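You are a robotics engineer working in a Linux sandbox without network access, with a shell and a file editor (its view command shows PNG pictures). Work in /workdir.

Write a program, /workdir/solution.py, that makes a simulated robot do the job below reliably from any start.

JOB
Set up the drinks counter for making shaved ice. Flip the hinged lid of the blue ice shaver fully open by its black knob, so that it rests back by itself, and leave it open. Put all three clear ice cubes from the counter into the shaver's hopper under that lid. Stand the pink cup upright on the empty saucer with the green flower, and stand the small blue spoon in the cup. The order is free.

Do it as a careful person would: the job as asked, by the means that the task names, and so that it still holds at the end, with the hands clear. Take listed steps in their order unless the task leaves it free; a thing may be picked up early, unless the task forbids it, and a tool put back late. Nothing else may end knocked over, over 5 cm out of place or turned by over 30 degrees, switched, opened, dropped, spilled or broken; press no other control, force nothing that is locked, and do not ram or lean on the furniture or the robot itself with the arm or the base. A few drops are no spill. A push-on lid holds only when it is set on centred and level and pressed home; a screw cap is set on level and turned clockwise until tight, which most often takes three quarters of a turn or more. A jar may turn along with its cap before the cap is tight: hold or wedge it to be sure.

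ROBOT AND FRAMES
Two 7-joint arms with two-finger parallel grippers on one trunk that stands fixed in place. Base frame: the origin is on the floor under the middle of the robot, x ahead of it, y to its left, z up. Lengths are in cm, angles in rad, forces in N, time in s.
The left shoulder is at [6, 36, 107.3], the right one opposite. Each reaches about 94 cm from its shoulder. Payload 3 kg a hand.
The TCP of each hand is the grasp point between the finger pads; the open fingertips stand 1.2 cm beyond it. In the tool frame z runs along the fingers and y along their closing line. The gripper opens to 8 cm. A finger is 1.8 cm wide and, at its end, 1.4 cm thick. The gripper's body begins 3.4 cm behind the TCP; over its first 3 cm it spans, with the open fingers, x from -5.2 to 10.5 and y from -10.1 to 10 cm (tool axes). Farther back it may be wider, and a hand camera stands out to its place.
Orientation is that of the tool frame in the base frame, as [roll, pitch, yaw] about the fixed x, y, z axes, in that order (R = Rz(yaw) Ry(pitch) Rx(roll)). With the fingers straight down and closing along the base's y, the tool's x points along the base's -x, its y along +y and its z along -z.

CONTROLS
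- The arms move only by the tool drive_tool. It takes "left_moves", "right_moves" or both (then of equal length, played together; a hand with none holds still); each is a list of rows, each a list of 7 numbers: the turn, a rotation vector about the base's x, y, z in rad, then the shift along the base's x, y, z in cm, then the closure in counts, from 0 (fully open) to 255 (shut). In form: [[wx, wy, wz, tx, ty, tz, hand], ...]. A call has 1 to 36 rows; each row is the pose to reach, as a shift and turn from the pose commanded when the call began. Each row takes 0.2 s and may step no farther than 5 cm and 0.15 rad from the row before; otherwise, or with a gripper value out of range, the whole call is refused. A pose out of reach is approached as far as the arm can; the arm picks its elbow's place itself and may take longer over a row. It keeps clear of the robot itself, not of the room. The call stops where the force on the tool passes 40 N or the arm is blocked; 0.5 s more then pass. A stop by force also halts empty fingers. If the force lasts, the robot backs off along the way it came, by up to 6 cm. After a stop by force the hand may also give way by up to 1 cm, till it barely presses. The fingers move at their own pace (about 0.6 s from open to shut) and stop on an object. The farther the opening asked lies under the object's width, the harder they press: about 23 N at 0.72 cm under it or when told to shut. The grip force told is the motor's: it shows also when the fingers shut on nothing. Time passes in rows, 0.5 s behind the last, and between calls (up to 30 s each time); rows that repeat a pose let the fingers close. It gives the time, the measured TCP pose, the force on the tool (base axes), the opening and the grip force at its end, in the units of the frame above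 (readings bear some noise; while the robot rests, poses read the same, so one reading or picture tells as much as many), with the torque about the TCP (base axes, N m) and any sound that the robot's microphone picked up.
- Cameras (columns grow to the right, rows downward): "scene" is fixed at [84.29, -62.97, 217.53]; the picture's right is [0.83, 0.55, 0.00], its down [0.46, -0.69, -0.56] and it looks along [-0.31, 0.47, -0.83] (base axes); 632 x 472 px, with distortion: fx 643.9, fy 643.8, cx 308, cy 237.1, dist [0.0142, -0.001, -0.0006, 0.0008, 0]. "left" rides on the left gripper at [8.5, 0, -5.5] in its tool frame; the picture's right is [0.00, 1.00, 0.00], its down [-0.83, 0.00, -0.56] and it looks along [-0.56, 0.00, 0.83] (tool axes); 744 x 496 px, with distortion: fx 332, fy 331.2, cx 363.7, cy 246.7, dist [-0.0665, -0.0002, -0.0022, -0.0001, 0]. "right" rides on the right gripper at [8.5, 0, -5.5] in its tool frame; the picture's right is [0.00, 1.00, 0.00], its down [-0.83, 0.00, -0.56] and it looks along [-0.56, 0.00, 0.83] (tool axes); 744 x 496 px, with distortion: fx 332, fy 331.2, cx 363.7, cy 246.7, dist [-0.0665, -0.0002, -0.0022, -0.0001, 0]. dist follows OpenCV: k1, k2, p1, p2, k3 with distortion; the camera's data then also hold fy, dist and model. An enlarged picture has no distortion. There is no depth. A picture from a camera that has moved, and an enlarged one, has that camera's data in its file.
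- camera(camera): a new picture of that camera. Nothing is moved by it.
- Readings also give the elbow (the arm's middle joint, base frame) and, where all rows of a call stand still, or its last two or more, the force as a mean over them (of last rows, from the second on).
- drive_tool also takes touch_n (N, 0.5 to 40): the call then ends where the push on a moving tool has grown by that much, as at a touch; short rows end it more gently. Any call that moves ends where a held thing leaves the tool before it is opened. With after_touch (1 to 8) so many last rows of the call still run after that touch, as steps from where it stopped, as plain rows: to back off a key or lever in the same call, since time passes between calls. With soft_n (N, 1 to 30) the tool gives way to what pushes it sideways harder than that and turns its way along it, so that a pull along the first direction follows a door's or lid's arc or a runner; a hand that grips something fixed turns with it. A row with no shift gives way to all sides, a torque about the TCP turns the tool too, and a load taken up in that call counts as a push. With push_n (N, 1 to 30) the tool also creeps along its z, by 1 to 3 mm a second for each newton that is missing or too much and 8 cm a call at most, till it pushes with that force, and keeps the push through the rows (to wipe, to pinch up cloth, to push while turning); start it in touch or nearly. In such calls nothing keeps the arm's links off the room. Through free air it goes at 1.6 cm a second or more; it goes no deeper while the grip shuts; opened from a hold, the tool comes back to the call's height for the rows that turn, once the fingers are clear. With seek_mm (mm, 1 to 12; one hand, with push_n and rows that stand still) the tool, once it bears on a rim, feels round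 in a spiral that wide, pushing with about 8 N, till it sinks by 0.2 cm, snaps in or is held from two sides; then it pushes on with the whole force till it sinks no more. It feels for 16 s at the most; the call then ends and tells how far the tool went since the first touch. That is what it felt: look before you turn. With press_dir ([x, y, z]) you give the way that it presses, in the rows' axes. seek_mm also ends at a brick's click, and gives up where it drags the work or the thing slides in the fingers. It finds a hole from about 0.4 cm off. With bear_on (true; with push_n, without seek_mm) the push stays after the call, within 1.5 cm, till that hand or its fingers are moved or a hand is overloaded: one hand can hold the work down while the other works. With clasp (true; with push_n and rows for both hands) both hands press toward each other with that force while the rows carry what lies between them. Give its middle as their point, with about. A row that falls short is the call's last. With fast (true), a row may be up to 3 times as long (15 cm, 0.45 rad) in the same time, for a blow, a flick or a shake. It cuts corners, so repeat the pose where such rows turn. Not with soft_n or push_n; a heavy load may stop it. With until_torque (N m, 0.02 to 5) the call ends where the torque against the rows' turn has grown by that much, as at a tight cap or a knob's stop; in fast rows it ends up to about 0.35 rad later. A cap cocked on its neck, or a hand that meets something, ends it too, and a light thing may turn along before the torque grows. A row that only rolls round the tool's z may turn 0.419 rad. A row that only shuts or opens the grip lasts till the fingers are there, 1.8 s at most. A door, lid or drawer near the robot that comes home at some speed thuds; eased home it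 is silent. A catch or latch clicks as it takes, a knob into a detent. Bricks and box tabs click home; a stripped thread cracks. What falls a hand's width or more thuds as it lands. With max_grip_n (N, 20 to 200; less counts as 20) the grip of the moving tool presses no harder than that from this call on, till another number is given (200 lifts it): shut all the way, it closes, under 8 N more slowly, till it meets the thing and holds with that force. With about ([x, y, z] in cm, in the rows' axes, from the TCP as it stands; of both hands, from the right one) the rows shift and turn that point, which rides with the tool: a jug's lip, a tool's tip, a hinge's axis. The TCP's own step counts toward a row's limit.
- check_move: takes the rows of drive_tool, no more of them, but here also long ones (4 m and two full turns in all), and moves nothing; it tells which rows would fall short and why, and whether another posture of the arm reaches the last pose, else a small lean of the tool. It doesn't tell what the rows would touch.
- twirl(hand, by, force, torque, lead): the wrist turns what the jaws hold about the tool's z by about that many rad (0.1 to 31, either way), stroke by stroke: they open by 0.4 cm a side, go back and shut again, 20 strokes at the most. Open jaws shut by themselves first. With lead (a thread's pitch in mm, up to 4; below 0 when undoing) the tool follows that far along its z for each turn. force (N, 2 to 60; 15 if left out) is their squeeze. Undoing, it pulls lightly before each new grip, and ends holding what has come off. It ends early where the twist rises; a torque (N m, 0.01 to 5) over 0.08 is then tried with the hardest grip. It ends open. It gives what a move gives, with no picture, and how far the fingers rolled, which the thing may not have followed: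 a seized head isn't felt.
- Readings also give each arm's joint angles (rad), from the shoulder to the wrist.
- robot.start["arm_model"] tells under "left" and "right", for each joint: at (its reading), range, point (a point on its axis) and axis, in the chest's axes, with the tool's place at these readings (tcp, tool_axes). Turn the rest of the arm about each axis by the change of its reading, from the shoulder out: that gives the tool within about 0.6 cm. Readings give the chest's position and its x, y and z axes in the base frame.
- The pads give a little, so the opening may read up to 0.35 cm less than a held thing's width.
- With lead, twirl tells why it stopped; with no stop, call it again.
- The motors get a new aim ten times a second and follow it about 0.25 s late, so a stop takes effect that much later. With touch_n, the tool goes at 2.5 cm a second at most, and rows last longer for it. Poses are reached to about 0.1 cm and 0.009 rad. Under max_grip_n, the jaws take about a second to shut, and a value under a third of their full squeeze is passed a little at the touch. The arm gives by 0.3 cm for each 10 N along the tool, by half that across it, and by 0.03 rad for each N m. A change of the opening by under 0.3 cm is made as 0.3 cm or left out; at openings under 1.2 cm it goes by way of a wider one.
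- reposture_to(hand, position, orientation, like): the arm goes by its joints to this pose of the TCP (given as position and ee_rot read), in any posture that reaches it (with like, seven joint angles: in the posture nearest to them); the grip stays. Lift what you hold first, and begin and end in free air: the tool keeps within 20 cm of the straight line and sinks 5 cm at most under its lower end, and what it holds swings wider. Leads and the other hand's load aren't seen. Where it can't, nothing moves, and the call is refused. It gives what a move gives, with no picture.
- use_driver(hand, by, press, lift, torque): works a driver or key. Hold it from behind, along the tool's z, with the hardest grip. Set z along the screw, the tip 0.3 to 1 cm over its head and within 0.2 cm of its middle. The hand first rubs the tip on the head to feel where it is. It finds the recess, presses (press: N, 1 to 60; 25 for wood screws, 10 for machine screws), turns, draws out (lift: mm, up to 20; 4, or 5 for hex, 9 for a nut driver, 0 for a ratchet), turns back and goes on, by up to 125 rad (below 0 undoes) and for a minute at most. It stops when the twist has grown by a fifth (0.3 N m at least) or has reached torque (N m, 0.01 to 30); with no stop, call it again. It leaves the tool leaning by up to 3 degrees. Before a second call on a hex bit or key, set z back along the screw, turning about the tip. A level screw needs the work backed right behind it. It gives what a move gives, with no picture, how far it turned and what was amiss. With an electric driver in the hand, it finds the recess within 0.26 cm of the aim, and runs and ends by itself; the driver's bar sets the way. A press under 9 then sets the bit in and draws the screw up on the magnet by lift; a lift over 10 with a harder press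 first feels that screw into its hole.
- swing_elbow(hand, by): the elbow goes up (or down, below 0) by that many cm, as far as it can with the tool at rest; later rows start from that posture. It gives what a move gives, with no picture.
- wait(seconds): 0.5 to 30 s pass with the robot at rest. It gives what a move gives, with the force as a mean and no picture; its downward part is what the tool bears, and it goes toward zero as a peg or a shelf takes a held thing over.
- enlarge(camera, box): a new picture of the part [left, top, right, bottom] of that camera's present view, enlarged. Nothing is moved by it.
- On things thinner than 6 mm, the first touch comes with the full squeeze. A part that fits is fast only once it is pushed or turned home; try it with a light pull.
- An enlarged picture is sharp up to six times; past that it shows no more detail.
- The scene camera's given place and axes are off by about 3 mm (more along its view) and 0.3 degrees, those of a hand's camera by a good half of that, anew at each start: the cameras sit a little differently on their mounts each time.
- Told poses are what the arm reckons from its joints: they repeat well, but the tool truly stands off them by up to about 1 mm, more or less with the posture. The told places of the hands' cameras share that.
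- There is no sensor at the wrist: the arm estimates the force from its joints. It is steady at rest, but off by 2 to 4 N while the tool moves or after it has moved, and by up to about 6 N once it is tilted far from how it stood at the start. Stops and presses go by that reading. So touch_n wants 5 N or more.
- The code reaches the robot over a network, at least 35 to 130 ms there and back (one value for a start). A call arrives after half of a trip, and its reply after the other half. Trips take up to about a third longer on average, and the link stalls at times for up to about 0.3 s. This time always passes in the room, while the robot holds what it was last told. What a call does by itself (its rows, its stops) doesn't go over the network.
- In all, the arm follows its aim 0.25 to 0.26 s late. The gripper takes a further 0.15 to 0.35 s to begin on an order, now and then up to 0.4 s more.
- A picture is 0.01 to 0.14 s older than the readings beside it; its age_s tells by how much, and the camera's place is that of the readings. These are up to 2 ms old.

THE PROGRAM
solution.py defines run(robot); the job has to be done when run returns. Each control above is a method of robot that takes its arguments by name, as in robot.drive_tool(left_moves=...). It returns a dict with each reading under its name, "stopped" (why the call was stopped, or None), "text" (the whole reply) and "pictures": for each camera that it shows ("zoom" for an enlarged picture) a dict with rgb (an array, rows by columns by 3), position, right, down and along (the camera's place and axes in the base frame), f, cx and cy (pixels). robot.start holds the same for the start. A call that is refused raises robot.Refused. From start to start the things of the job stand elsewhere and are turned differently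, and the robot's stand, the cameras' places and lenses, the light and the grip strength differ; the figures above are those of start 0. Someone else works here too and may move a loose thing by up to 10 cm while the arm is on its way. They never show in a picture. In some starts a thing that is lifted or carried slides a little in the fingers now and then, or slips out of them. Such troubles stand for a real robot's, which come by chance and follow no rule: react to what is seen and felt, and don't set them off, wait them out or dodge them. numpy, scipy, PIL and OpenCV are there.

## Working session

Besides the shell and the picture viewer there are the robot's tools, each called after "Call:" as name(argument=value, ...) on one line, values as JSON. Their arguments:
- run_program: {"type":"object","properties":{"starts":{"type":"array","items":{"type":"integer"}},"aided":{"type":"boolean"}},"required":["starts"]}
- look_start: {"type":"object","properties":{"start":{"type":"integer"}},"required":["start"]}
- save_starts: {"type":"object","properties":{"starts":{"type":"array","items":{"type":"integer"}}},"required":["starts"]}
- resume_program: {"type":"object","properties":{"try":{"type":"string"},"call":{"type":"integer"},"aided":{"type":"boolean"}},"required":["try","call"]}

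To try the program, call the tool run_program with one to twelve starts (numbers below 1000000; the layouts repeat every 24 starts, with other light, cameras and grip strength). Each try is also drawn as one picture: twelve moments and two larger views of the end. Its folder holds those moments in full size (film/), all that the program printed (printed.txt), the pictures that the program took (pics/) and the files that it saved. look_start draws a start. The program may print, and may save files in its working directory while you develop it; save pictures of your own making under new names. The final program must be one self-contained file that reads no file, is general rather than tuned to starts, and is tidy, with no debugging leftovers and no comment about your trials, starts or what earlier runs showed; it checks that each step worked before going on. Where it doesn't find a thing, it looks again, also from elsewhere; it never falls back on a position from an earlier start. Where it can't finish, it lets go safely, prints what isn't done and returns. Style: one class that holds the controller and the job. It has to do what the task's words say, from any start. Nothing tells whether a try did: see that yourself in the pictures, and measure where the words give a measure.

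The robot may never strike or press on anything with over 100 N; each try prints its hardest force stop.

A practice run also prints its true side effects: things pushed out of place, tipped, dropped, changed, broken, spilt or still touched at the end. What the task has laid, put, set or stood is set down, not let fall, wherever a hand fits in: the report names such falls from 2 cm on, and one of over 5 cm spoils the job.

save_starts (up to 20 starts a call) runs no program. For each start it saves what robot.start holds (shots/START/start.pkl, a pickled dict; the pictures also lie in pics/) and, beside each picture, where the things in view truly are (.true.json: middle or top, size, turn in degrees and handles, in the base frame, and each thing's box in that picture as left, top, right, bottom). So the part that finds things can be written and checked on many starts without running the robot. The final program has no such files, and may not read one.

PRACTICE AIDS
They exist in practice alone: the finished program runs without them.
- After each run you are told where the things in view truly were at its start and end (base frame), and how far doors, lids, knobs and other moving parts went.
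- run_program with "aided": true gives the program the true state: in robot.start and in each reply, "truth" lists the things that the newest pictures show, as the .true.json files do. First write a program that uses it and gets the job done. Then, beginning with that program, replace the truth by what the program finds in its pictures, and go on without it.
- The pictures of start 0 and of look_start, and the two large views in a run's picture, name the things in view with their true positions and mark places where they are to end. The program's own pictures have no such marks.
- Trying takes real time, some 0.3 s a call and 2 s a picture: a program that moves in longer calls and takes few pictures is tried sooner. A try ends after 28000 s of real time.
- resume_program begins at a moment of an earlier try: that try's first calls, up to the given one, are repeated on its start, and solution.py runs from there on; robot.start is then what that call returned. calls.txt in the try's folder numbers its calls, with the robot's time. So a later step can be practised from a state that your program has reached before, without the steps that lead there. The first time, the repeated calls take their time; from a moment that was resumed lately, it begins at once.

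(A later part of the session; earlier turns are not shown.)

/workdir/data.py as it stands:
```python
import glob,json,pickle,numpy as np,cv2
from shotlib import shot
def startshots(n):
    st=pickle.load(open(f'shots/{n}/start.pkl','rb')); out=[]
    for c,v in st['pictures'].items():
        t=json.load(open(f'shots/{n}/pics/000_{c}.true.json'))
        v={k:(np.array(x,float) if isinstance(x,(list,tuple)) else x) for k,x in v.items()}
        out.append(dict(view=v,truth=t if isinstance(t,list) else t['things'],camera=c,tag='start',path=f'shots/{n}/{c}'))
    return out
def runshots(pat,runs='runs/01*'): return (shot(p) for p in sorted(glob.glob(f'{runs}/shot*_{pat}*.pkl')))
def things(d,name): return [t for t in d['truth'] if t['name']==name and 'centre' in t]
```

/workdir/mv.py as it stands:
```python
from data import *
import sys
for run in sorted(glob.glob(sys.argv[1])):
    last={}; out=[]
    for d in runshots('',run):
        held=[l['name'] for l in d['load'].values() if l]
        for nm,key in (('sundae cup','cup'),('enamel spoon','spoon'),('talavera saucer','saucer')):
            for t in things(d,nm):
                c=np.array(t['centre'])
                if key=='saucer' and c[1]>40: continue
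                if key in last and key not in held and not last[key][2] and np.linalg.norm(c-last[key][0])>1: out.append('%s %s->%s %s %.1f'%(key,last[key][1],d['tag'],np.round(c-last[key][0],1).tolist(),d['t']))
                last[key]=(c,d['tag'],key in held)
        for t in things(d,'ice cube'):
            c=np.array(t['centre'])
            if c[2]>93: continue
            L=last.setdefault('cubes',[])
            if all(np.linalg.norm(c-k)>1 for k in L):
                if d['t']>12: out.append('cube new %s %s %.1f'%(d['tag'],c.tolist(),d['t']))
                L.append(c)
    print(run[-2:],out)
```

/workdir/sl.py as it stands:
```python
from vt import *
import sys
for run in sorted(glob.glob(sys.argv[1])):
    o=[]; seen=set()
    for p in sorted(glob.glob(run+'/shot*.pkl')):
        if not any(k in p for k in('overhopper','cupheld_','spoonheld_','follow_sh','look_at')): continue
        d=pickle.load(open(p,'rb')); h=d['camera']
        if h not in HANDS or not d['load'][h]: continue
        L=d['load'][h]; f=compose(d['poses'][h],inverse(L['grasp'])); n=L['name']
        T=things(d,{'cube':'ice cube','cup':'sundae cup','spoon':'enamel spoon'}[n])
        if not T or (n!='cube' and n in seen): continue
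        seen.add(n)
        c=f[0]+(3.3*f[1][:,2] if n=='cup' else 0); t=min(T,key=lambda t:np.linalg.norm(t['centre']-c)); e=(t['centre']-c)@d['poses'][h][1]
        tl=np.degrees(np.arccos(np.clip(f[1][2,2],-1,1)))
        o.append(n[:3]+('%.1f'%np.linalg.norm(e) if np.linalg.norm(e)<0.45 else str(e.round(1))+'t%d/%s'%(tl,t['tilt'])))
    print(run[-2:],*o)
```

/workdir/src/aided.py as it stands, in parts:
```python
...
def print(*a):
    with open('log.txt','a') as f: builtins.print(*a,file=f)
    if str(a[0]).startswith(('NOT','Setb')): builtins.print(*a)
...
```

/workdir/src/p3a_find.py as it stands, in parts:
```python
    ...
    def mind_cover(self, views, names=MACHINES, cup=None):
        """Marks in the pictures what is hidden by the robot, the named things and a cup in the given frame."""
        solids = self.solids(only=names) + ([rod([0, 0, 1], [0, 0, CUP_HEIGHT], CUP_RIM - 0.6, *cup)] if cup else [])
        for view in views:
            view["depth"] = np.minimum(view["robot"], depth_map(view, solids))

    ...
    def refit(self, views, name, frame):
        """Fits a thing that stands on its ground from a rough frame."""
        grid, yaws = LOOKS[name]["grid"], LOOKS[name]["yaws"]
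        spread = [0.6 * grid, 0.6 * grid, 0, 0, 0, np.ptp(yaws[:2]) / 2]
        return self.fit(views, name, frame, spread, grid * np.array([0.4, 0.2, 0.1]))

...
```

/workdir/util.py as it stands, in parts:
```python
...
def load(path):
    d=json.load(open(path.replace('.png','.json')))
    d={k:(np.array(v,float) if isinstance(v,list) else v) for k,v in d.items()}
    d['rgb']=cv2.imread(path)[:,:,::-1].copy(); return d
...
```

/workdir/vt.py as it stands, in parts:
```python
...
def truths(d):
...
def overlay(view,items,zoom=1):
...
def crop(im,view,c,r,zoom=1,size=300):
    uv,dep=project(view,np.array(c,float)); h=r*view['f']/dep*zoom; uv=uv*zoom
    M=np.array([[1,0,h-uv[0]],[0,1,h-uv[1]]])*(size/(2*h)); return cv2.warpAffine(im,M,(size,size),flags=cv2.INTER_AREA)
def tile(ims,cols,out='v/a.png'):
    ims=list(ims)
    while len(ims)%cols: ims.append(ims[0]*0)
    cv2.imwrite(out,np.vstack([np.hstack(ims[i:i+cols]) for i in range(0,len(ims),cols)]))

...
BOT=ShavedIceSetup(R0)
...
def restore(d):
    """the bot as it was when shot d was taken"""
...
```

Call:
run_program(starts=[72,73,74,75,76,77,78,79,80,81,82,83], aided=true)

```text
start 72: the program ran to its end; ended at 289 s after 160 calls; force stops 0; side effects: none; picture: runs/013_start72/film.png
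truly, at the start (base frame, cm): ice shaver lid middle [59.8, -8.0, 116.5], turned to -0.0 degrees (shut 0.0, open 110.0); ice cube middle [56.7, 13.6, 91.3], turned 16.0 degrees; ice shaver hopper top [60.0, -8.0, 110.4], turned -90.0 degrees; ice cube middle [35.1, 10.2, 91.3], turned 40.0 degrees; ice cube middle [34.2, 15.9, 91.3], turned 2.0 degrees; sundae cup middle [54.6, -24.4, 93.3], turned -172.0 degrees; talavera saucer middle [48.5, 30.0, 91.0], turned 112.0 degrees; enamel spoon middle [37.3, -8.2, 90.2], turned 38.0 degrees; sundae cup top [54.6, -24.4, 90.4], turned -172.0 degrees; ice shaver crank middle [60.0, -18.5, 114.4], turned to 0.0 degrees (shut 0.0, open 360.0); ice shaver middle [60.0, -8.0, 103.0], turned -90.0 degrees
truly, at the end (base frame, cm): ice shaver lid middle [67.8, -8.0, 121.9], turned to 110.0 degrees (shut 0.0, open 110.0); ice cube middle [57.2, -5.7, 111.8], turned 111.0 degrees; ice shaver hopper top [60.0, -8.0, 110.4], turned -90.0 degrees; ice cube middle [60.7, -7.9, 111.8], turned 69.0 degrees; ice cube middle [63.2, -10.0, 111.8], turned 89.0 degrees; sundae cup middle [48.6, 29.9, 94.3], turned -161.0 degrees; talavera saucer middle [48.5, 30.0, 91.0], turned 112.0 degrees; enamel spoon middle [46.2, 30.1, 96.0], turned 1.0 degrees; sundae cup top [48.6, 29.9, 91.4], turned -161.0 degrees; ice shaver crank middle [60.0, -18.5, 114.4], turned to 0.0 degrees (shut 0.0, open 360.0)
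truly, parts that move: ice shaver lid turns from 0 (shut) to 110 (open) degrees: -0 at the start, -0 to 110 on the way, 110 at the end; ice shaver crank turns from 0 (shut) to 360 (open) degrees: 0 at the start, 0 to 0 on the way, 0 at the end; rotary grater crank turns from 0 (shut) to 360 (open) degrees: 0 at the start, 0 to 0 on the way, 0 at the end; street window right first slat turns from 0 (shut) to 88 (open) degrees: 0 at the start, 0 to 0 on the way, 0 at the end; fourth drinks drawer slides from 0 (shut) to 340 (open) mm: 0 at the start, 0 to 0 on the way, 0 at the end; street window left first slat turns from 0 (shut) to 88 (open) degrees: 0 at the start, 0 to 0 on the way, 0 at the end; third drinks drawer slides from 0 (shut) to 340 (open) mm: 0 at the start, 0 to 0 on the way, 0 at the end

start 73: the program ran to its end; ended at 284 s after 154 calls; force stops 0; side effects: none; picture: runs/013_start73/film.png
truly, at the start (base frame, cm): ice shaver lid middle [74.5, -3.0, 116.5], turned to -0.0 degrees (shut 0.0, open 110.0); ice cube middle [60.2, 17.4, 91.3], turned 169.0 degrees; ice shaver hopper top [74.7, -3.0, 110.4], turned -90.0 degrees; ice cube middle [39.8, 15.8, 91.3], turned 167.0 degrees; ice cube middle [85.1, 14.1, 91.3], turned -109.0 degrees; sundae cup middle [40.7, -17.5, 93.3], turned 25.0 degrees; talavera saucer middle [44.8, 27.9, 91.0], turned 176.0 degrees; enamel spoon middle [44.7, 3.4, 90.2], turned -50.0 degrees; sundae cup top [40.7, -17.5, 90.4], turned 25.0 degrees; ice shaver crank middle [74.7, -13.5, 114.4], turned to -0.0 degrees (shut 0.0, open 360.0)
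truly, at the end (base frame, cm): ice shaver lid middle [82.5, -3.0, 121.9], turned to 110.0 degrees (shut 0.0, open 110.0); ice cube middle [73.1, -3.9, 114.3], turned 172.0 degrees; ice cube middle [72.4, -3.1, 111.7], turned 64.0 degrees; ice cube middle [76.2, -3.9, 111.7], turned -93.0 degrees; sundae cup middle [45.0, 28.3, 94.3], turned 22.0 degrees; talavera saucer middle [44.8, 27.9, 91.0], turned 176.0 degrees; enamel spoon middle [42.7, 28.9, 95.9], turned -14.0 degrees; sundae cup top [45.0, 28.3, 91.4], turned 22.0 degrees
truly, parts that move: ice shaver lid turns from 0 (shut) to 110 (open) degrees: -0 at the start, -0 to 110 on the way, 110 at the end; ice shaver crank turns from 0 (shut) to 360 (open) degrees: -0 at the start, -0 to -0 on the way, 0 at the end; rotary grater crank turns from 0 (shut) to 360 (open) degrees: -0 at the start, -0 to -0 on the way, -0 at the end; street window right first slat turns from 0 (shut) to 88 (open) degrees: 0 at the start, 0 to 0 on the way, 0 at the end; street window left first slat turns from 0 (shut) to 88 (open) degrees: 0 at the start, 0 to 0 on the way, 0 at the end; street window right second slat turns from 0 (shut) to 88 (open) degrees: 0 at the start, 0 to 0 on the way, 0 at the end; fourth drinks drawer slides from 0 (shut) to 340 (open) mm: 0 at the start, 0 to 0 on the way, 0 at the end; street window left second slat turns from 0 (shut) to 88 (open) degrees: 0 at the start, 0 to 0 on the way, 0 at the end

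start 74: the program ran to its end; ended at 406 s after 226 calls; force stops 0; side effects: none; picture: runs/013_start74/film.png
truly, at the start (base frame, cm): ice shaver lid middle [69.5, -8.0, 116.5], turned to -0.0 degrees (shut 0.0, open 110.0); ice cube middle [66.5, 19.6, 91.3], turned 33.0 degrees; ice shaver hopper top [69.7, -8.0, 110.4], turned -90.0 degrees; ice cube middle [37.0, 2.2, 91.3], turned -101.0 degrees; ice cube middle [56.5, 32.9, 91.3], turned -124.0 degrees; sundae cup middle [38.6, -23.7, 93.3], turned -171.0 degrees; talavera saucer middle [43.7, 27.3, 91.0], turned 7.0 degrees; enamel spoon middle [49.9, -4.0, 90.2], turned 70.0 degrees; sundae cup top [38.6, -23.7, 90.4], turned -171.0 degrees; rotary grater crank middle [80.4, 30.0, 110.9], turned to -0.0 degrees (shut 0.0, open 360.0)
truly, at the end (base frame, cm): ice shaver lid middle [77.5, -8.1, 121.9], turned to 110.0 degrees (shut 0.0, open 110.0); ice cube middle [66.8, -9.0, 111.7], turned -1.0 degrees; ice shaver hopper top [69.7, -8.1, 110.4], turned -90.0 degrees; ice cube middle [69.4, -6.5, 111.8], turned -59.0 degrees; ice cube middle [72.9, -8.3, 111.7], turned 25.0 degrees; sundae cup middle [43.7, 27.4, 94.3], turned -173.0 degrees; talavera saucer middle [43.7, 27.3, 91.0], turned 7.0 degrees; enamel spoon middle [45.9, 28.1, 95.9], turned -167.0 degrees; sundae cup top [43.7, 27.4, 91.4], turned -173.0 degrees
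truly, parts that move: ice shaver lid turns from 0 (shut) to 110 (open) degrees: -0 at the start, -0 to 110 on the way, 110 at the end; rotary grater crank turns from 0 (shut) to 360 (open) degrees: -0 at the start, -0 to -0 on the way, -0 at the end; ice shaver crank turns from 0 (shut) to 360 (open) degrees: -0 at the start, -0 to -0 on the way, 0 at the end; street window right first slat turns from 0 (shut) to 88 (open) degrees: 0 at the start, 0 to 0 on the way, 0 at the end; street window left first slat turns from 0 (shut) to 88 (open) degrees: 0 at the start, 0 to 0 on the way, 0 at the end; fourth drinks drawer slides from 0 (shut) to 340 (open) mm: 0 at the start, 0 to 0 on the way, 0 at the end; third drinks drawer slides from 0 (shut) to 340 (open) mm: 0 at the start, 0 to 0 on the way, 0 at the end
Setback: the lid stands at only 106 degrees.
Setback: the lid stands at only 106 degrees.
Setback: the spoon slipped out of the fingers.

start 75: the program ran to its end; ended at 303 s after 172 calls; force stops 0; side effects: none; picture: runs/013_start75/film.png
truly, at the start (base frame, cm): ice shaver lid middle [74.1, -3.0, 116.5], turned to -0.0 degrees (shut 0.0, open 110.0); ice cube middle [38.3, 2.4, 91.3], turned 173.0 degrees; ice cube middle [69.6, 20.2, 91.3], turned -85.0 degrees; ice cube middle [64.8, 12.4, 91.3], turned 14.0 degrees; sundae cup middle [55.6, -4.5, 93.3], turned 69.0 degrees; talavera saucer middle [44.3, 24.0, 91.0], turned -101.0 degrees; enamel spoon middle [38.0, -8.2, 90.2], turned -160.0 degrees; sundae cup top [55.6, -4.5, 90.4], turned 69.0 degrees; ice shaver crank middle [74.3, -13.5, 114.4], turned to -0.0 degrees (shut 0.0, open 360.0)
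truly, at the end (base frame, cm): ice shaver lid middle [82.1, -3.0, 121.9], turned to 110.0 degrees (shut 0.0, open 110.0); ice cube middle [75.6, -4.2, 114.3], turned 164.0 degrees; ice shaver hopper top [74.3, -3.1, 110.4], turned -90.0 degrees; ice cube middle [71.8, -2.9, 111.8], turned 90.0 degrees; ice cube middle [76.3, -3.1, 111.7], turned 96.0 degrees; sundae cup middle [44.2, 24.0, 94.3], turned 66.0 degrees; talavera saucer middle [44.3, 24.0, 91.0], turned -101.0 degrees; enamel spoon middle [44.9, 26.3, 95.9], turned -109.0 degrees; sundae cup top [44.2, 24.0, 91.4], turned 66.0 degrees
truly, parts that move: ice shaver lid turns from 0 (shut) to 110 (open) degrees: -0 at the start, -0 to 110 on the way, 110 at the end; ice shaver crank turns from 0 (shut) to 360 (open) degrees: -0 at the start, -0 to -0 on the way, 0 at the end; rotary grater crank turns from 0 (shut) to 360 (open) degrees: 0 at the start, 0 to 0 on the way, 0 at the end; street window right first slat turns from 0 (shut) to 88 (open) degrees: 0 at the start, 0 to 0 on the way, 0 at the end; street window left first slat turns from 0 (shut) to 88 (open) degrees: 0 at the start, 0 to 0 on the way, 0 at the end; street window right second slat turns from 0 (shut) to 88 (open) degrees: 0 at the start, 0 to 0 on the way, 0 at the end; fourth drinks drawer slides from 0 (shut) to 340 (open) mm: 0 at the start, 0 to 0 on the way, 0 at the end; street window left second slat turns from 0 (shut) to 88 (open) degrees: 0 at the start, 0 to 0 on the way, 0 at the end
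Setback: the right hand was held up (it fell short).

start 76: the program ran to its end; ended at 277 s after 158 calls; force stops 0; side effects: none; picture: runs/013_start76/film.png
truly, at the start (base frame, cm): ice shaver lid middle [64.8, -8.0, 116.5], turned to -0.0 degrees (shut 0.0, open 110.0); ice cube middle [51.3, -2.8, 91.3], turned 20.0 degrees; ice shaver hopper top [65.0, -8.0, 110.4], turned -90.0 degrees; ice cube middle [52.2, 9.0, 91.3], turned -105.0 degrees; ice cube middle [81.4, 9.0, 91.3], turned -17.0 degrees; sundae cup middle [42.9, -23.8, 93.3], turned 132.0 degrees; talavera saucer middle [53.5, 30.0, 91.0], turned 112.0 degrees; enamel spoon middle [41.4, -0.2, 90.2], turned -124.0 degrees; sundae cup top [42.9, -23.8, 90.4], turned 132.0 degrees
truly, at the end (base frame, cm): ice shaver lid middle [72.8, -8.0, 121.9], turned to 109.9 degrees (shut 0.0, open 110.0); ice cube middle [62.2, -8.3, 111.7], turned 9.0 degrees; ice shaver hopper top [65.0, -8.0, 110.4], turned -90.0 degrees; ice cube middle [67.2, -8.6, 114.3], turned -108.0 degrees; ice cube middle [67.9, -7.4, 111.7], turned -15.0 degrees; sundae cup middle [53.6, 29.8, 94.3], turned 135.0 degrees; talavera saucer middle [53.5, 30.0, 91.0], turned 112.0 degrees; enamel spoon middle [51.2, 30.0, 95.9], turned -1.0 degrees; sundae cup top [53.6, 29.8, 91.4], turned 135.0 degrees
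truly, parts that move: ice shaver lid turns from 0 (shut) to 110 (open) degrees: -0 at the start, -0 to 109.9 on the way, 109.9 at the end; ice shaver crank turns from 0 (shut) to 360 (open) degrees: 0 at the start, 0 to 0 on the way, 0 at the end; rotary grater crank turns from 0 (shut) to 360 (open) degrees: 0 at the start, 0 to 0 on the way, 0 at the end; street window left first slat turns from 0 (shut) to 88 (open) degrees: 0 at the start, 0 to 0 on the way, 0 at the end; fourth drinks drawer slides from 0 (shut) to 340 (open) mm: 0 at the start, 0 to 0 on the way, 0 at the end; third drinks drawer slides from 0 (shut) to 340 (open) mm: 0 at the start, 0 to 0 on the way, 0 at the end

start 77: the program ran to its end; ended at 323 s after 176 calls; force stops 0; side effects: none; picture: runs/013_start77/film.png
truly, at the start (base frame, cm): ice shaver lid middle [54.8, -13.0, 116.5], turned to -0.0 degrees (shut 0.0, open 110.0); ice cube middle [50.3, -0.7, 91.3], turned 26.0 degrees; ice shaver hopper top [55.0, -13.0, 110.4], turned -90.0 degrees; ice cube middle [58.9, 3.4, 91.3], turned 64.0 degrees; ice cube middle [63.0, 12.5, 91.3], turned 85.0 degrees; sundae cup middle [32.3, -25.1, 93.3], turned -4.0 degrees; talavera saucer middle [43.5, 25.0, 91.0], turned 112.0 degrees; enamel spoon middle [38.2, 4.2, 90.2], turned 166.0 degrees; sundae cup top [32.3, -25.1, 90.4], turned -4.0 degrees; ice shaver crank middle [55.0, -23.5, 114.4], turned to 0.0 degrees (shut 0.0, open 360.0); rotary grater crank middle [65.9, 25.0, 110.9], turned to 0.0 degrees (shut 0.0, open 360.0); ice shaver middle [55.0, -13.0, 103.0], turned -90.0 degrees
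truly, at the end (base frame, cm): ice shaver lid middle [62.7, -13.1, 121.9], turned to 109.9 degrees (shut 0.0, open 110.0); ice cube middle [54.9, -10.4, 111.8], turned 5.0 degrees; ice shaver hopper top [54.9, -13.1, 110.4], turned -90.0 degrees; ice cube middle [54.9, -14.5, 111.8], turned 72.0 degrees; ice cube middle [58.1, -13.1, 111.7], turned -78.0 degrees; sundae cup middle [43.5, 24.8, 94.3], turned 85.0 degrees; talavera saucer middle [43.5, 25.0, 91.0], turned 112.0 degrees; enamel spoon middle [41.2, 24.8, 95.9], turned 2.0 degrees; sundae cup top [43.5, 24.8, 91.4], turned 85.0 degrees; ice shaver crank middle [55.0, -23.6, 114.4], turned to 0.0 degrees (shut 0.0, open 360.0)
truly, parts that move: ice shaver lid turns from 0 (shut) to 110 (open) degrees: -0 at the start, -0 to 109.9 on the way, 109.9 at the end; ice shaver crank turns from 0 (shut) to 360 (open) degrees: 0 at the start, 0 to 0 on the way, 0 at the end; rotary grater crank turns from 0 (shut) to 360 (open) degrees: 0 at the start, 0 to 0 on the way, 0 at the end; street window left first slat turns from 0 (shut) to 88 (open) degrees: 0 at the start, 0 to 0 on the way, 0 at the end; street window right first slat turns from 0 (shut) to 88 (open) degrees: 0 at the start, 0 to 0 on the way, 0 at the end; street window right second slat turns from 0 (shut) to 88 (open) degrees: 0 at the start, 0 to 0 on the way, 0 at the end; third drinks drawer slides from 0 (shut) to 340 (open) mm: 0 at the start, 0 to 0 on the way, 0 at the end; fourth drinks drawer slides from 0 (shut) to 340 (open) mm: 0 at the start, 0 to 0 on the way, 0 at the end

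start 78: the program ran to its end; ended at 376 s after 197 calls; force stops 0; side effects: none; picture: runs/013_start78/film.png
truly, at the start (base frame, cm): ice shaver lid middle [64.8, -8.0, 116.5], turned to -0.0 degrees (shut 0.0, open 110.0); ice cube middle [53.6, 15.6, 91.3], turned -176.0 degrees; ice shaver hopper top [65.0, -8.0, 110.4], turned -90.0 degrees; ice cube middle [65.2, 13.7, 91.3], turned 141.0 degrees; ice cube middle [48.1, 6.7, 91.3], turned -63.0 degrees; sundae cup middle [57.7, -23.6, 93.3], turned 89.0 degrees; talavera saucer middle [53.5, 30.0, 91.0], turned 112.0 degrees; enamel spoon middle [43.4, -13.7, 90.2], turned -177.0 degrees; sundae cup top [57.7, -23.6, 90.4], turned 89.0 degrees; ice shaver crank middle [65.0, -18.5, 114.4], turned to 0.0 degrees (shut 0.0, open 360.0)
truly, at the end (base frame, cm): ice shaver lid middle [72.8, -8.0, 121.9], turned to 109.8 degrees (shut 0.0, open 110.0); ice cube middle [67.5, -10.4, 112.3], turned 119.0 degrees; ice cube middle [62.2, -8.4, 111.8], turned -24.0 degrees; ice cube middle [65.0, -7.9, 111.7], turned 23.0 degrees; sundae cup middle [53.5, 30.0, 94.3], turned 121.0 degrees; talavera saucer middle [53.5, 30.0, 91.0], turned 112.0 degrees; enamel spoon middle [51.3, 30.7, 95.9], turned -18.0 degrees; sundae cup top [53.5, 30.0, 91.4], turned 121.0 degrees
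truly, parts that move: ice shaver lid turns from 0 (shut) to 110 (open) degrees: -0 at the start, -0 to 109.8 on the way, 109.8 at the end; ice shaver crank turns from 0 (shut) to 360 (open) degrees: 0 at the start, 0 to 0 on the way, 0 at the end; rotary grater crank turns from 0 (shut) to 360 (open) degrees: 0 at the start, 0 to 0 on the way, 0 at the end; street window right first slat turns from 0 (shut) to 88 (open) degrees: 0 at the start, 0 to 0 on the way, 0 at the end; street window right second slat turns from 0 (shut) to 88 (open) degrees: 0 at the start, 0 to 0 on the way, 0 at the end; fourth drinks drawer slides from 0 (shut) to 340 (open) mm: 0 at the start, 0 to 0 on the way, 0 at the end; street window left first slat turns from 0 (shut) to 88 (open) degrees: 0 at the start, 0 to 0 on the way, 0 at the end; third drinks drawer slides from 0 (shut) to 340 (open) mm: 0 at the start, 0 to 0 on the way, 0 at the end
Setback: the fingers did not close on the spoon.

start 79: the program ran to its end; ended at 272 s after 153 calls; force stops 0; side effects: none; picture: runs/013_start79/film.png
truly, at the start (base frame, cm): ice shaver lid middle [59.8, -8.0, 116.5], turned to -0.0 degrees (shut 0.0, open 110.0); ice cube middle [45.3, 13.3, 91.3], turned -72.0 degrees; ice shaver hopper top [60.0, -8.0, 110.4], turned -90.0 degrees; ice cube middle [64.3, 7.3, 91.3], turned -89.0 degrees; ice cube middle [37.4, 6.8, 91.3], turned -127.0 degrees; sundae cup middle [48.0, -25.1, 93.3], turned -18.0 degrees; talavera saucer middle [41.5, 29.1, 91.0], turned 165.0 degrees; enamel spoon middle [37.1, -9.5, 90.2], turned -7.0 degrees; sundae cup top [48.0, -25.1, 90.4], turned -18.0 degrees; ice shaver crank middle [60.0, -18.5, 114.4], turned to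 0.0 degrees (shut 0.0, open 360.0); rotary grater crank middle [70.9, 30.0, 110.9], turned to 0.0 degrees (shut 0.0, open 360.0); ice shaver middle [60.0, -8.0, 103.0], turned -90.0 degrees
truly, at the end (base frame, cm): ice shaver lid middle [67.8, -8.0, 121.9], turned to 110.0 degrees (shut 0.0, open 110.0); ice cube middle [57.4, -8.7, 111.8], turned -23.0 degrees; ice shaver hopper top [60.0, -8.0, 110.4], turned -90.0 degrees; ice cube middle [63.2, -5.2, 111.8], turned -70.0 degrees; ice cube middle [60.6, -8.8, 111.7], turned -61.0 degrees; sundae cup middle [41.2, 29.0, 94.3], turned 4.0 degrees; talavera saucer middle [41.5, 29.1, 91.0], turned 165.0 degrees; enamel spoon middle [38.8, 28.8, 95.9], turned 0.0 degrees; sundae cup top [41.2, 29.0, 91.4], turned 4.0 degrees; ice shaver crank middle [60.0, -18.5, 114.4], turned to 0.0 degrees (shut 0.0, open 360.0)
truly, parts that move: ice shaver lid turns from 0 (shut) to 110 (open) degrees: -0 at the start, -0 to 110 on the way, 110 at the end; ice shaver crank turns from 0 (shut) to 360 (open) degrees: 0 at the start, 0 to 0 on the way, 0 at the end; rotary grater crank turns from 0 (shut) to 360 (open) degrees: 0 at the start, 0 to 0 on the way, 0 at the end; street window right first slat turns from 0 (shut) to 88 (open) degrees: 0 at the start, 0 to 0 on the way, 0 at the end; street window right second slat turns from 0 (shut) to 88 (open) degrees: 0 at the start, 0 to 0 on the way, 0 at the end; fourth drinks drawer slides from 0 (shut) to 340 (open) mm: 0 at the start, 0 to 0 on the way, 0 at the end; third drinks drawer slides from 0 (shut) to 340 (open) mm: 0 at the start, 0 to 0 on the way, 0 at the end; street window left first slat turns from 0 (shut) to 88 (open) degrees: 0 at the start, 0 to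 0 on the way, 0 at the end

start 80: the program ran to its end; ended at 318 s after 171 calls; force stops 0; side effects: none; picture: runs/013_start80/film.png
truly, at the start (base frame, cm): ice shaver lid middle [68.4, -3.0, 116.5], turned to -0.0 degrees (shut 0.0, open 110.0); ice cube middle [53.9, 6.4, 91.3], turned 178.0 degrees; ice shaver hopper top [68.6, -3.0, 110.4], turned -90.0 degrees; ice cube middle [40.8, 16.5, 91.3], turned -68.0 degrees; ice cube middle [78.8, 23.8, 91.3], turned 36.0 degrees; sundae cup middle [52.1, -18.4, 93.3], turned -85.0 degrees; talavera saucer middle [47.4, 33.0, 91.0], turned -120.0 degrees; enamel spoon middle [65.3, -20.0, 90.2], turned -130.0 degrees; sundae cup top [52.1, -18.4, 90.4], turned -85.0 degrees
truly, at the end (base frame, cm): ice shaver lid middle [76.4, -3.0, 121.9], turned to 110.0 degrees (shut 0.0, open 110.0); ice cube middle [65.2, -3.6, 111.8], turned 156.0 degrees; ice shaver hopper top [68.6, -3.0, 110.4], turned -90.0 degrees; ice cube middle [69.8, -4.0, 111.7], turned -79.0 degrees; ice cube middle [68.7, -3.3, 114.3], turned -29.0 degrees; sundae cup middle [47.5, 32.9, 94.3], turned -88.0 degrees; talavera saucer middle [47.4, 33.0, 91.0], turned -120.0 degrees; enamel spoon middle [45.1, 33.0, 96.0], turned -1.0 degrees; sundae cup top [47.5, 32.9, 91.4], turned -88.0 degrees
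truly, parts that move: ice shaver lid turns from 0 (shut) to 110 (open) degrees: -0 at the start, -0 to 110 on the way, 110 at the end; ice shaver crank turns from 0 (shut) to 360 (open) degrees: -0 at the start, -0 to -0 on the way, -0 at the end; street window right first slat turns from 0 (shut) to 88 (open) degrees: 0 at the start, 0 to 0 on the way, 0 at the end; rotary grater crank turns from 0 (shut) to 360 (open) degrees: 0 at the start, 0 to 0 on the way, 0 at the end; street window left first slat turns from 0 (shut) to 88 (open) degrees: 0 at the start, 0 to 0 on the way, 0 at the end; street window left lever turns from -44 (shut) to 44 (open) degrees: -44 at the start, -44 to -44 on the way, -44 at the end; street window right second slat turns from 0 (shut) to 88 (open) degrees: 0 at the start, 0 to 0 on the way, 0 at the end; fourth drinks drawer slides from 0 (shut) to 340 (open) mm: 0 at the start, 0 to 0 on the way, 0 at the end

start 81: the program ran to its end; ended at 293 s after 163 calls; force stops 0; side effects: none; picture: runs/013_start81/film.png
truly, at the start (base frame, cm): ice shaver lid middle [59.8, -8.0, 116.5], turned to -0.0 degrees (shut 0.0, open 110.0); ice cube middle [45.7, 7.5, 91.3], turned -114.0 degrees; ice cube middle [43.4, 15.1, 91.3], turned -28.0 degrees; ice cube middle [60.6, 14.0, 91.3], turned 126.0 degrees; sundae cup middle [41.5, -22.8, 93.3], turned 70.0 degrees; talavera saucer middle [48.5, 30.0, 91.0], turned 112.0 degrees; enamel spoon middle [40.2, -6.1, 90.2], turned -169.0 degrees; sundae cup top [41.5, -22.8, 90.4], turned 70.0 degrees; ice shaver crank middle [60.0, -18.5, 114.4], turned to 0.0 degrees (shut 0.0, open 360.0); ice shaver middle [60.0, -8.0, 103.0], turned -90.0 degrees
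truly, at the end (base frame, cm): ice shaver lid middle [67.8, -8.0, 121.9], turned to 109.9 degrees (shut 0.0, open 110.0); ice cube middle [60.2, -7.2, 111.7], turned -34.0 degrees; ice shaver hopper top [60.0, -8.0, 110.4], turned -90.0 degrees; ice cube middle [57.3, -8.5, 111.8], turned -59.0 degrees; ice cube middle [63.0, -10.4, 111.8], turned 28.0 degrees; sundae cup middle [48.0, 30.0, 94.3], turned 129.0 degrees; talavera saucer middle [48.5, 30.0, 91.0], turned 112.0 degrees; enamel spoon middle [46.4, 31.7, 95.9], turned -47.0 degrees; sundae cup top [48.0, 30.0, 91.4], turned 129.0 degrees; ice shaver crank middle [60.0, -18.5, 114.4], turned to 0.0 degrees (shut 0.0, open 360.0)
truly, parts that move: ice shaver lid turns from 0 (shut) to 110 (open) degrees: -0 at the start, -0 to 109.9 on the way, 109.9 at the end; ice shaver crank turns from 0 (shut) to 360 (open) degrees: 0 at the start, 0 to 0 on the way, 0 at the end; rotary grater crank turns from 0 (shut) to 360 (open) degrees: 0 at the start, 0 to 0 on the way, 0 at the end; street window right first slat turns from 0 (shut) to 88 (open) degrees: 0 at the start, 0 to 0 on the way, 0 at the end; street window right second slat turns from 0 (shut) to 88 (open) degrees: 0 at the start, 0 to 0 on the way, 0 at the end; fourth drinks drawer slides from 0 (shut) to 340 (open) mm: 0 at the start, 0 to 0 on the way, 0 at the end; street window left first slat turns from 0 (shut) to 88 (open) degrees: 0 at the start, 0 to 0 on the way, 0 at the end; third drinks drawer slides from 0 (shut) to 340 (open) mm: 0 at the start, 0 to 0 on the way, 0 at the end

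start 82: the program ran to its end; ended at 273 s after 154 calls; force stops 0; side effects: none; picture: runs/013_start82/film.png
truly, at the start (base frame, cm): ice shaver lid middle [59.8, -13.0, 116.5], turned to -0.0 degrees (shut 0.0, open 110.0); ice cube middle [57.8, 8.5, 91.3], turned -88.0 degrees; ice cube middle [37.2, 2.7, 91.3], turned 44.0 degrees; ice cube middle [70.2, 9.0, 91.3], turned -111.0 degrees; sundae cup middle [47.0, -31.2, 93.3], turned -172.0 degrees; talavera saucer middle [40.1, 22.3, 91.0], turned -151.0 degrees; enamel spoon middle [36.2, -17.8, 90.2], turned 68.0 degrees; sundae cup top [47.0, -31.2, 90.4], turned -172.0 degrees; ice shaver crank middle [60.0, -23.5, 114.4], turned to 0.0 degrees (shut 0.0, open 360.0); rotary grater crank middle [70.9, 25.0, 110.9], turned to 0.0 degrees (shut 0.0, open 360.0); rotary grater middle [62.5, 25.0, 102.7], turned -90.0 degrees
truly, at the end (base frame, cm): ice shaver lid middle [67.8, -13.0, 121.9], turned to 110.0 degrees (shut 0.0, open 110.0); ice cube middle [63.0, -13.4, 114.3], turned 168.0 degrees; ice shaver hopper top [60.0, -13.0, 110.4], turned -90.0 degrees; ice cube middle [58.5, -13.7, 111.7], turned 96.0 degrees; ice cube middle [62.2, -12.7, 111.7], turned -120.0 degrees; sundae cup middle [39.9, 22.5, 94.3], turned 180.0 degrees; talavera saucer middle [40.1, 22.3, 91.0], turned -151.0 degrees; enamel spoon middle [37.8, 21.3, 95.9], turned 33.0 degrees; sundae cup top [39.9, 22.5, 91.4], turned 180.0 degrees; ice shaver crank middle [60.0, -23.5, 114.4], turned to 0.0 degrees (shut 0.0, open 360.0)
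truly, parts that move: ice shaver lid turns from 0 (shut) to 110 (open) degrees: -0 at the start, -0 to 110 on the way, 110 at the end; ice shaver crank turns from 0 (shut) to 360 (open) degrees: 0 at the start, 0 to 0 on the way, 0 at the end; rotary grater crank turns from 0 (shut) to 360 (open) degrees: 0 at the start, 0 to 0 on the way, 0 at the end; fourth drinks drawer slides from 0 (shut) to 340 (open) mm: 0 at the start, 0 to 0 on the way, 0 at the end; third drinks drawer slides from 0 (shut) to 340 (open) mm: 0 at the start, 0 to 0 on the way, 0 at the end

start 83: the program ran to its end; ended at 355 s after 202 calls; force stops 0; side effects: none; picture: runs/013_start83/film.png
truly, at the start (base frame, cm): ice shaver lid middle [64.8, -13.0, 116.5], turned to -0.0 degrees (shut 0.0, open 110.0); ice cube middle [45.9, -1.8, 91.3], turned -141.0 degrees; ice cube middle [50.2, -10.5, 91.3], turned 34.0 degrees; ice cube middle [54.9, 6.8, 91.3], turned 110.0 degrees; sundae cup middle [46.5, -26.8, 93.3], turned 155.0 degrees; talavera saucer middle [47.9, 21.4, 91.0], turned -6.0 degrees; enamel spoon middle [42.3, -15.9, 90.2], turned 6.0 degrees; sundae cup top [46.5, -26.8, 90.4], turned 155.0 degrees; ice shaver crank middle [65.0, -23.5, 114.4], turned to 0.0 degrees (shut 0.0, open 360.0)
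truly, at the end (base frame, cm): ice shaver lid middle [72.8, -13.0, 121.9], turned to 109.7 degrees (shut 0.0, open 110.0); ice cube middle [62.4, -12.9, 114.3], turned 81.0 degrees; ice shaver hopper top [65.0, -13.0, 110.4], turned -90.0 degrees; ice cube middle [63.0, -13.0, 111.7], turned 15.0 degrees; ice cube middle [68.1, -12.7, 111.7], turned -176.0 degrees; sundae cup middle [47.8, 21.3, 94.3], turned 162.0 degrees; talavera saucer middle [47.9, 21.4, 91.0], turned -6.0 degrees; enamel spoon middle [46.6, 19.3, 95.9], turned 57.0 degrees; sundae cup top [47.8, 21.3, 91.4], turned 162.0 degrees
truly, parts that move: ice shaver lid turns from 0 (shut) to 110 (open) degrees: -0 at the start, -0 to 109.7 on the way, 109.7 at the end; ice shaver crank turns from 0 (shut) to 360 (open) degrees: 0 at the start, 0 to 0 on the way, 0 at the end; rotary grater crank turns from 0 (shut) to 360 (open) degrees: 0 at the start, 0 to 0 on the way, 0 at the end; street window right first slat turns from 0 (shut) to 88 (open) degrees: 0 at the start, 0 to 0 on the way, 0 at the end; street window right second slat turns from 0 (shut) to 88 (open) degrees: 0 at the start, 0 to 0 on the way, 0 at the end; fourth drinks drawer slides from 0 (shut) to 340 (open) mm: 0 at the start, 0 to 0 on the way, 0 at the end
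Setback: an ice cube was not found.
Setback: the fingers did not close on the spoon.
```

```bash
cd /workdir && for s in 76 82 83 73; do echo == $s; grep -E "let go cube|release|settle.*11[345]\." runs/013_start$s/log.txt | cut -c1-150; done; echo; sed -n 1,32p runs/013_start74/log.txt | cut -c1-200; grep -B6 -A12 "slipped" runs/013_start74/log.txt | cut -c1-230;  grep -B5 -A3 "^Setback" runs/013_start75/log.txt | cut -c1-200
```

```text
== 76
  release left 1.75
   let go cube [65.9,-7.7,113.6] 3.95 90.1
  release left 1.75
   let go cube [62.9,-8.2,113.9] 4.4 121.2
  release left 2.0
   settle 151.4 left touch [67.2,-8.3,114.7] [67.2,-8.3,115.2] [-0.9,0.9,1.1] 2.75 []
   let go cube [67.3,-8.4,114.7] 4.55 151.4
== 82
  release left 1.5
   let go cube [61.0,-12.7,113.7] 3.96 90.1
  release right 1.5
   let go cube [58.1,-13.3,113.7] 3.96 120.8
  release right 2.0
   settle 151.2 right touch [61.9,-13.3,114.7] [61.9,-13.2,115.2] [1.9,0.5,0.3] 2.76 []
   let go cube [62.1,-13.3,114.7] 4.41 151.2
== 83
  release right 1.5
   let go cube [66.0,-12.7,113.5] 4.55 85.3
  release right 1.75
   let go cube [63.1,-13.0,113.7] 3.95 124.0
  release right 1.75
   settle 185.3 right touch [62.2,-12.8,114.1] [62.2,-12.7,115.0] [-0.5,0.7,2.0] 2.75 []
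   let go cube [62.2,-12.7,114.4] 4.4 185.3
== 73
  release left 1.75
   let go cube [75.7,-3.3,113.8] 3.96 106.0
  release right 1.75
   let go cube [72.2,-2.9,113.9] 3.96 139.1
  release right 1.75
   settle 170.6 right touch [72.6,-3.6,114.4] [72.6,-3.5,115.2] [-0.2,-0.4,1.1] 2.76 []
   let go cube [72.8,-3.6,114.6] 4.56 170.6

  first_survey t=0 cpu=3.0 | shaver e[0.3,-0.3,0.0] m[0.51,0.51] | grater e[-0.1,-0.4,0.0] m[0.39,0.29]
STEP survey 0.0
  survey t=22 cpu=10.9 | shaver e[0.1,0.2,0.0] m[0.45,0.45] | grater e[-0.3,-0.0,0.0] m[0.39,0.27] | cup e[-0.0,0.2,0.0] m[0.83,0.83] | saucer e[-0.0,0.3,0.0] m[0.72,0.72] | spoon e[-0.0,0.3,0.0] m[0.
STEP open_lid 21.6
  inspect_shaver t=38 cpu=0.5 | shaver e[0.2,0.1,0.0] m[0.44] lid 1.5/-0.0
  swing to 90
  follow_shaver t=44 cpu=0.4 | shaver e[0.1,-0.2,0.0] m[0.39]
  inspect_shaver t=59 cpu=0.5 | shaver e[0.0,0.0,0.0] m[0.44] lid 92.0/90.3
   settle 67.3 right touch [77.1,-7.9,125.5] [76.5,-7.8,125.7] [-0.6,0.3,1.6] 0.0 []
  inspect_shaver t=71 cpu=0.6 | shaver e[0.0,0.0,0.0] m[0.45] lid 106.0/110.0
Setback: the lid stands at only 106 degrees.
STEP survey 73.2
  survey t=87 cpu=10.9 | shaver e[0.0,0.2,0.0] m[0.49,0.49] | grater e[-0.3,-0.0,0.0] m[0.38,0.26] | cup e[-0.0,0.2,0.0] m[0.81,0.81] | saucer e[-0.0,0.3,0.0] m[0.7,0.7] | spoon e[-0.0,0.3,0.0] m[0.69
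STEP open_lid 86.8
  inspect_shaver t=104 cpu=0.6 | shaver e[0.1,0.0,0.0] m[0.45] lid 106.0/110.0
   settle 112.5 right touch [77.1,-7.9,125.5] [76.6,-7.9,125.6] [-2.1,-0.5,0.4] 0.0 []
  inspect_shaver t=116 cpu=0.6 | shaver e[0.0,0.0,0.0] m[0.46] lid 106.0/110.0
Setback: the lid stands at only 106 degrees.
STEP survey 118.0
  survey t=131 cpu=9.7 | shaver e[0.0,0.2,0.0] m[0.48,0.48] | grater e[-0.3,0.0,0.0] m[0.41,0.29] | cup e[-0.0,0.2,0.0] m[0.83,0.83] | saucer e[-0.0,0.3,0.0] m[0.72,0.72] | spoon e[-0.0,0.2,0.0] m[0.7
STEP load_ice 131.1
  look_again t=151 cpu=0.4 | cubes [-0.0,0.0,0.0] [-0.0,0.4,0.0] [-0.0,0.3,0.0] m[0.94,0.93,0.92,0.49,0.49,0.48,0.47]
   width cube 2.75 160.1
  release right 1.25
  follow_shaver t=171 cpu=0.4 | shaver e[0.0,-0.8,0.0] m[0.35]
   let go cube [71.6,-8.8,113.6] 4.1 176.2
STEP load_ice 181.3
  look_again t=188 cpu=0.3 | cubes [0.3,0.2,0.0] [-0.0,0.3,0.0] m[0.89,0.82,0.53,0.35,0.29,0.24,0.18]
   width cube 2.75 197.0
  release right 1.75
  follow_shaver t=203 cpu=0.3 | shaver e[0.1,-0.2,0.0] m[0.4]
   let go cube [67.4,-8.6,113.9] 3.8 208.3
STEP stand_spoon 275.4
  look_again t=284 cpu=0.5 | spoon e[0.2,0.4,0.0] m[0.8,0.8]
   settle 292.5 right touch [48.4,-8.4,90.9] [48.4,-8.4,91.5] [0.0,0.3,2.4] 2.75 []
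   width spoon 0.88 296.0
   settle 297.6 right stopped (right hand): the held thing left the tool; the commanded pose is now the measured [45.6,23.3,111.4] [49.7,0.6,99.2] [-3.2,0.9,0.9] 0.0 []
   width spoon 0.0 297.6
Setback: the spoon slipped out of the fingers.
STEP survey 298.9
  survey t=313 cpu=9.0 | shaver e[0.0,0.2,0.0] m[0.49,0.49] | grater e[-0.3,0.1,0.0] m[0.38,0.26] | cup e[-0.1,0.4,0.0] m[0.8,0.8] | saucer e[0.0,0.3,0.0] m[0.75,0.75] | spoon e[0.0,0.2,0.0] m[0.68,0.47] | cubes m[0.46,0.36,0.35,0
STEP stand_spoon 312.8
  look_again t=331 cpu=0.5 | spoon e[0.1,0.2,0.0] m[0.83,0.83]
   settle 340.9 right touch [49.7,-2.2,90.9] [49.7,-2.2,91.5] [0.3,0.1,2.1] 2.81 []
   width spoon 0.9 344.4
  look_at_spoon_and_cup t=349 cpu=0.7 | cup e[-0.1,-0.2,0.0] m[0.65,0.65] | spoon e[-0.2,0.0,0.1] m[0.71,0.71]
   let go spoon [46.3,28.4,96.9] 2.6 353.9
  inspect_cup t=364 cpu=0.7 | cup e[-0.0,-0.1,0.0] m[0.73,0.73] | saucer e[-0.1,-0.1,0.0] m[0.67,0.67] | spoon e[-0.0,-0.1,0.1] m[0.54]
STEP open_lid 364.4
  inspect_shaver t=370 cpu=0.5 | shaver e[0.2,0.1,0.0] m[0.46] lid 106.5/110.0
STEP final_look 369.9
  inspect_shaver t=36 cpu=0.6 | shaver e[-0.1,0.1,0.0] m[0.46] lid 0.5/-0.0
  swing to 76
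  follow_shaver t=42 cpu=0.4 | shaver e[0.1,-0.1,0.0] m[0.41]
   settle 51.4 right None [80.0,-3.1,125.6] [79.7,-2.8,126.1] [-4.8,3.9,6.4] 2.15 []
   settle 55.5 right None [77.7,-3.1,132.5] [78.0,-3.4,132.0] [-1.8,0.3,-0.8] 3.73 []
Setback: the right hand was held up (it fell short).
STEP survey 55.5
  survey t=70 cpu=9.2 | shaver e[0.1,0.0,0.0] m[0.5,0.5] | grater e[0.0,-0.3,0.0] m[0.45,0.45] | cup e[0.0,0.1,0.0] m[0.82,0.82] | saucer e[0.1,0.0,0.0] m[0.71,0.71] | spoon e[-0.1,0.1,0.0] m[0.79,0.7
STEP open_lid 70.0
```

```bash
cd /workdir && grep -B5 -A3 "^Setback" runs/013_start78/log.txt | cut -c1-230; echo ======; head -4 runs/013_start83/log.txt | cut -c1-420;  grep -B4 -A3 "^Setback" runs/013_start83/log.txt | cut -c1-420; python3 mv.py 'runs/013_*'; python3 sl.py 'runs/013_*' | tail -20
```

```text
   settle 236.6 left touch [42.9,5.5,90.6] [43.0,5.5,91.2] [-0.7,-1.0,-0.5] 0.83 []
   let go spoon [45.6,7.9,90.2] 2.83 236.6
STEP stand_spoon 239.2
  look_again t=247 cpu=0.5 | spoon e[-0.1,-0.1,0.0] m[0.72,0.72]
   settle 255.6 left touch [41.7,4.3,91.0] [41.7,4.3,91.5] [-0.9,-0.4,0.7] 2.83 []
Setback: the fingers did not close on the spoon.
STEP survey 261.3
  survey t=278 cpu=11.0 | shaver e[0.0,-0.3,0.0] m[0.49,0.49] | grater e[-0.1,-0.3,0.0] m[0.37,0.13] | cup e[0.0,-0.2,0.0] m[0.75,0.75] | saucer e[0.0,-0.3,0.0] m[0.62,0.62] | spoon e[0.0,-0.1,0.0] m[0.72,0.57] | cubes m[0.47,0.46
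STEP stand_spoon 278.4
======
  first_survey t=0 cpu=3.5 | shaver e[-0.2,0.2,0.0] m[0.5,0.5] | grater NONE m[0.29,0.26]
STEP survey 0.0
  survey t=20 cpu=12.0 | shaver e[0.1,-0.0,0.0] m[0.52,0.52] | grater e[-0.2,-0.3,0.0] m[0.35,0.26] | cup e[-0.1,0.0,0.0] m[0.74,0.74] | saucer e[0.0,-0.1,0.0] m[0.76,0.14] | spoon e[-0.0,-0.1,0.0] m[0.79,0.56] | cubes [-0.1,-0.1,0.0] [0.1,0.0,0.0] m[0.64,0.64,0.6,0.6,0.5,0.5,0.49] front 36.5 end -22.5
STEP open_lid 20.5
  release right 1.75
  follow_shaver t=120 cpu=0.4 | shaver e[-0.0,-0.0,0.0] m[0.43]
   let go cube [63.1,-13.0,113.7] 3.95 124.0
STEP load_ice 128.7
Setback: an ice cube was not found.
STEP survey 128.7
  survey t=146 cpu=10.5 | shaver e[0.1,-0.1,0.0] m[0.54,0.54] | grater e[-0.2,-0.3,0.0] m[0.31,0.28] | cup e[-0.1,0.0,0.0] m[0.73,0.73] | saucer e[0.0,-0.1,0.0] m[0.73,0.73] | spoon e[-0.1,-0.0,0.0] m[0.77,0.77] | cubes [-0.0,-0.1,0.0] m[0.56,0.43,0.42,0.41,0.4,0.38] front 36.5 end -22.5
STEP load_ice 146.0
--
  inspect_cup t=225 cpu=0.6 | cup e[-0.2,0.0,0.0] m[0.82,0.82] | saucer e[-0.2,0.0,0.0] m[0.72,0.72]
STEP stand_spoon 225.4
  look_again t=237 cpu=0.2 | spoon e[-0.1,-0.0,0.0] m[0.86,0.86]
   settle 244.7 left touch [37.2,-16.5,90.9] [37.1,-16.4,91.3] [0.8,-0.3,2.0] 2.81 []
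Setback: the fingers did not close on the spoon.
STEP survey 250.0
  survey t=268 cpu=9.5 | shaver e[0.1,-0.1,0.0] m[0.52,0.52] | grater e[-0.2,-0.3,0.0] m[0.34,0.24] | cup e[-0.1,-0.1,0.0] m[0.8,0.8] | saucer e[0.0,-0.1,0.0] m[0.78,0.78] | spoon e[0.0,-0.0,0.0] m[0.77,0.59] | cubes m[0.49,0.46,0.43,0.43,0.43,0.4] front 36.5 end -22.5
STEP stand_spoon 268.3
72 []
73 []
74 ['spoon look_again->scan [-0.2, 6.6, 0.0] 301.3']
75 []
76 ['cube new scan [51.3, -2.8, 91.3] 12.3', 'cube new scan [52.2, 9.0, 91.3] 12.3', 'cube new scan [81.4, 9.0, 91.3] 12.3']
77 ['spoon look_again->look_again [-2.7, -1.0, 0.0] 249.9']
78 ['spoon look_again->look_again [2.3, 21.7, 0.0] 246.9', 'spoon look_again->scan [6.9, 4.2, 0.0] 268.2']
79 []
80 ['spoon look_again->look_again [-23.7, 21.0, 0.0] 251.3']
81 ['spoon look_again->look_again [0.2, 14.5, 0.0] 228.0']
82 ['cube new scan [57.8, 8.5, 91.3] 12.2', 'cube new scan [37.2, 2.7, 91.3] 12.2', 'cube new scan [70.2, 9.0, 91.3] 12.2']
83 ['spoon look_again->scan [3.7, -5.5, 0.0] 256.9']
72 cub0.0 cub0.2 cub0.1 cup0.3 spo0.1
73 cub0.3 cub0.1 cub0.1 cup0.3 spo0.1
74 cub0.2 cub0.2 cub0.1 cup0.3 spo0.2
75 cub0.1 cub0.2 cub0.2 cup0.2 spo0.2
76 cub0.1 cub0.0 cub0.1 cup0.3 spo0.1
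77 cub0.0 cub0.1 cub0.0 cup0.3 spo[ 0.4 -0.   0.2]t44/47
78 cub0.1 cub0.2 cub0.1 cup0.3 spo0.1
79 cub0.1 cub0.1 cub0.3 cup[-0.3  0.3  0.1]t0/1 spo0.0
80 cub0.1 cub0.1 cub0.3 cup0.2 spo0.2
81 cub0.1 cub0.1 cub0.2 cup0.3 spo0.1
82 cub0.1 cub0.1 cub0.3 cup0.4 spo0.1
83 cub0.2 cub0.2 cub0.3 cup[ 0.4 -0.3  0.2]t0/2 spo0.1
```

```bash
cd /workdir && grep -h -o "lid [0-9.]*/[-0-9.]*" runs/01[123]_*/log.txt | sed 's/lid //' | awk -F/ '$2>105{print $1}' | sort -n | uniq -c | tr '\n' ';'; echo; grep -h -o "lid [0-9.]*/[-0-9.]*" runs/01[123]_*/log.txt | sed 's/lid //' | awk -F/ '$2<=105 && $2>1{printf "%s/%s ",$1,$2}'; echo; grep -h "touch" runs/01[123]_*/log.txt | grep " 0.0 \[" | wc -l; python3 - <<'E'
import json
for t in json.load(open('shots/0/pics/000_scene.true.json')) if isinstance(json.load(open('shots/0/pics/000_scene.true.json')),list) else json.load(open('shots/0/pics/000_scene.true.json'))['things']:
    if 'hopper' in t['name'] or 'cup' in t['name']: print(t)
E
cat > t26.py <<'E'
from vt import *
ds=list(runshots('scan','runs/013_start83'))[:8]; ims=[]
T=[t for d in ds[:4] for t in truths(d).get('cube',[])]; U=[]
for t in T:
    if all(np.linalg.norm(t[0]-u[0])>1 for u in U): U.append(t)
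V=[restore(d) for d in ds]; restore(next(runshots('inspect_shaver','runs/013_start83'))); b=BOT; b.mind_cover(V,cup=b.cup)
for t in U:
    print(t[0],[round(float(b.refit([v],'cube',t)[1]),2) for v in V[:4]],b.refit(V[:4],'cube',t)[1])
    ims+=[crop(overlay(v,[]),v,t[0],6,size=260) for v in V[:4]]
tile(ims,4)
E
rm -f v/a.png; python3 t26.py
```

```text
      3 106.0;      1 106.5;      3 108.0;      4 108.5;      5 109.0;      9 109.5;     50 110.0;
72.5/74.2 85.5/86.0 76.0/74.8 84.0/83.6 88.5/88.1 98.5/98.7 83.0/81.9 90.0/90.0 77.0/75.0 76.5/75.4 83.0/82.9 76.0/76.4 92.0/90.3 76.5/76.5 84.5/83.0 
16
{'name': 'sundae cup', 'centre': [54.6, -24.4, 93.3], 'size': [10.0, 9.5, 6.6], 'yaw': -172.0, 'tilt': 0, 'foot_top_z': [90.0, 96.6], 'box': [262, 357, 313, 408]}
{'name': 'sundae cup', 'top': [54.6, -24.4, 90.4], 'size': [4.6, 4.6], 'yaw': -172.0}
[45.9 -1.8 91.3] [0.38, 0.47, 0.51, 0.63] 0.48095785382197626
[ 50.2 -10.5  91.3] [0.42, 0.57, 0.72, 0.8] 0.5977224611766848
[54.9  6.8 91.3] [0.7, 0.72, 0.54, 0.64] 0.6384559626246535
```

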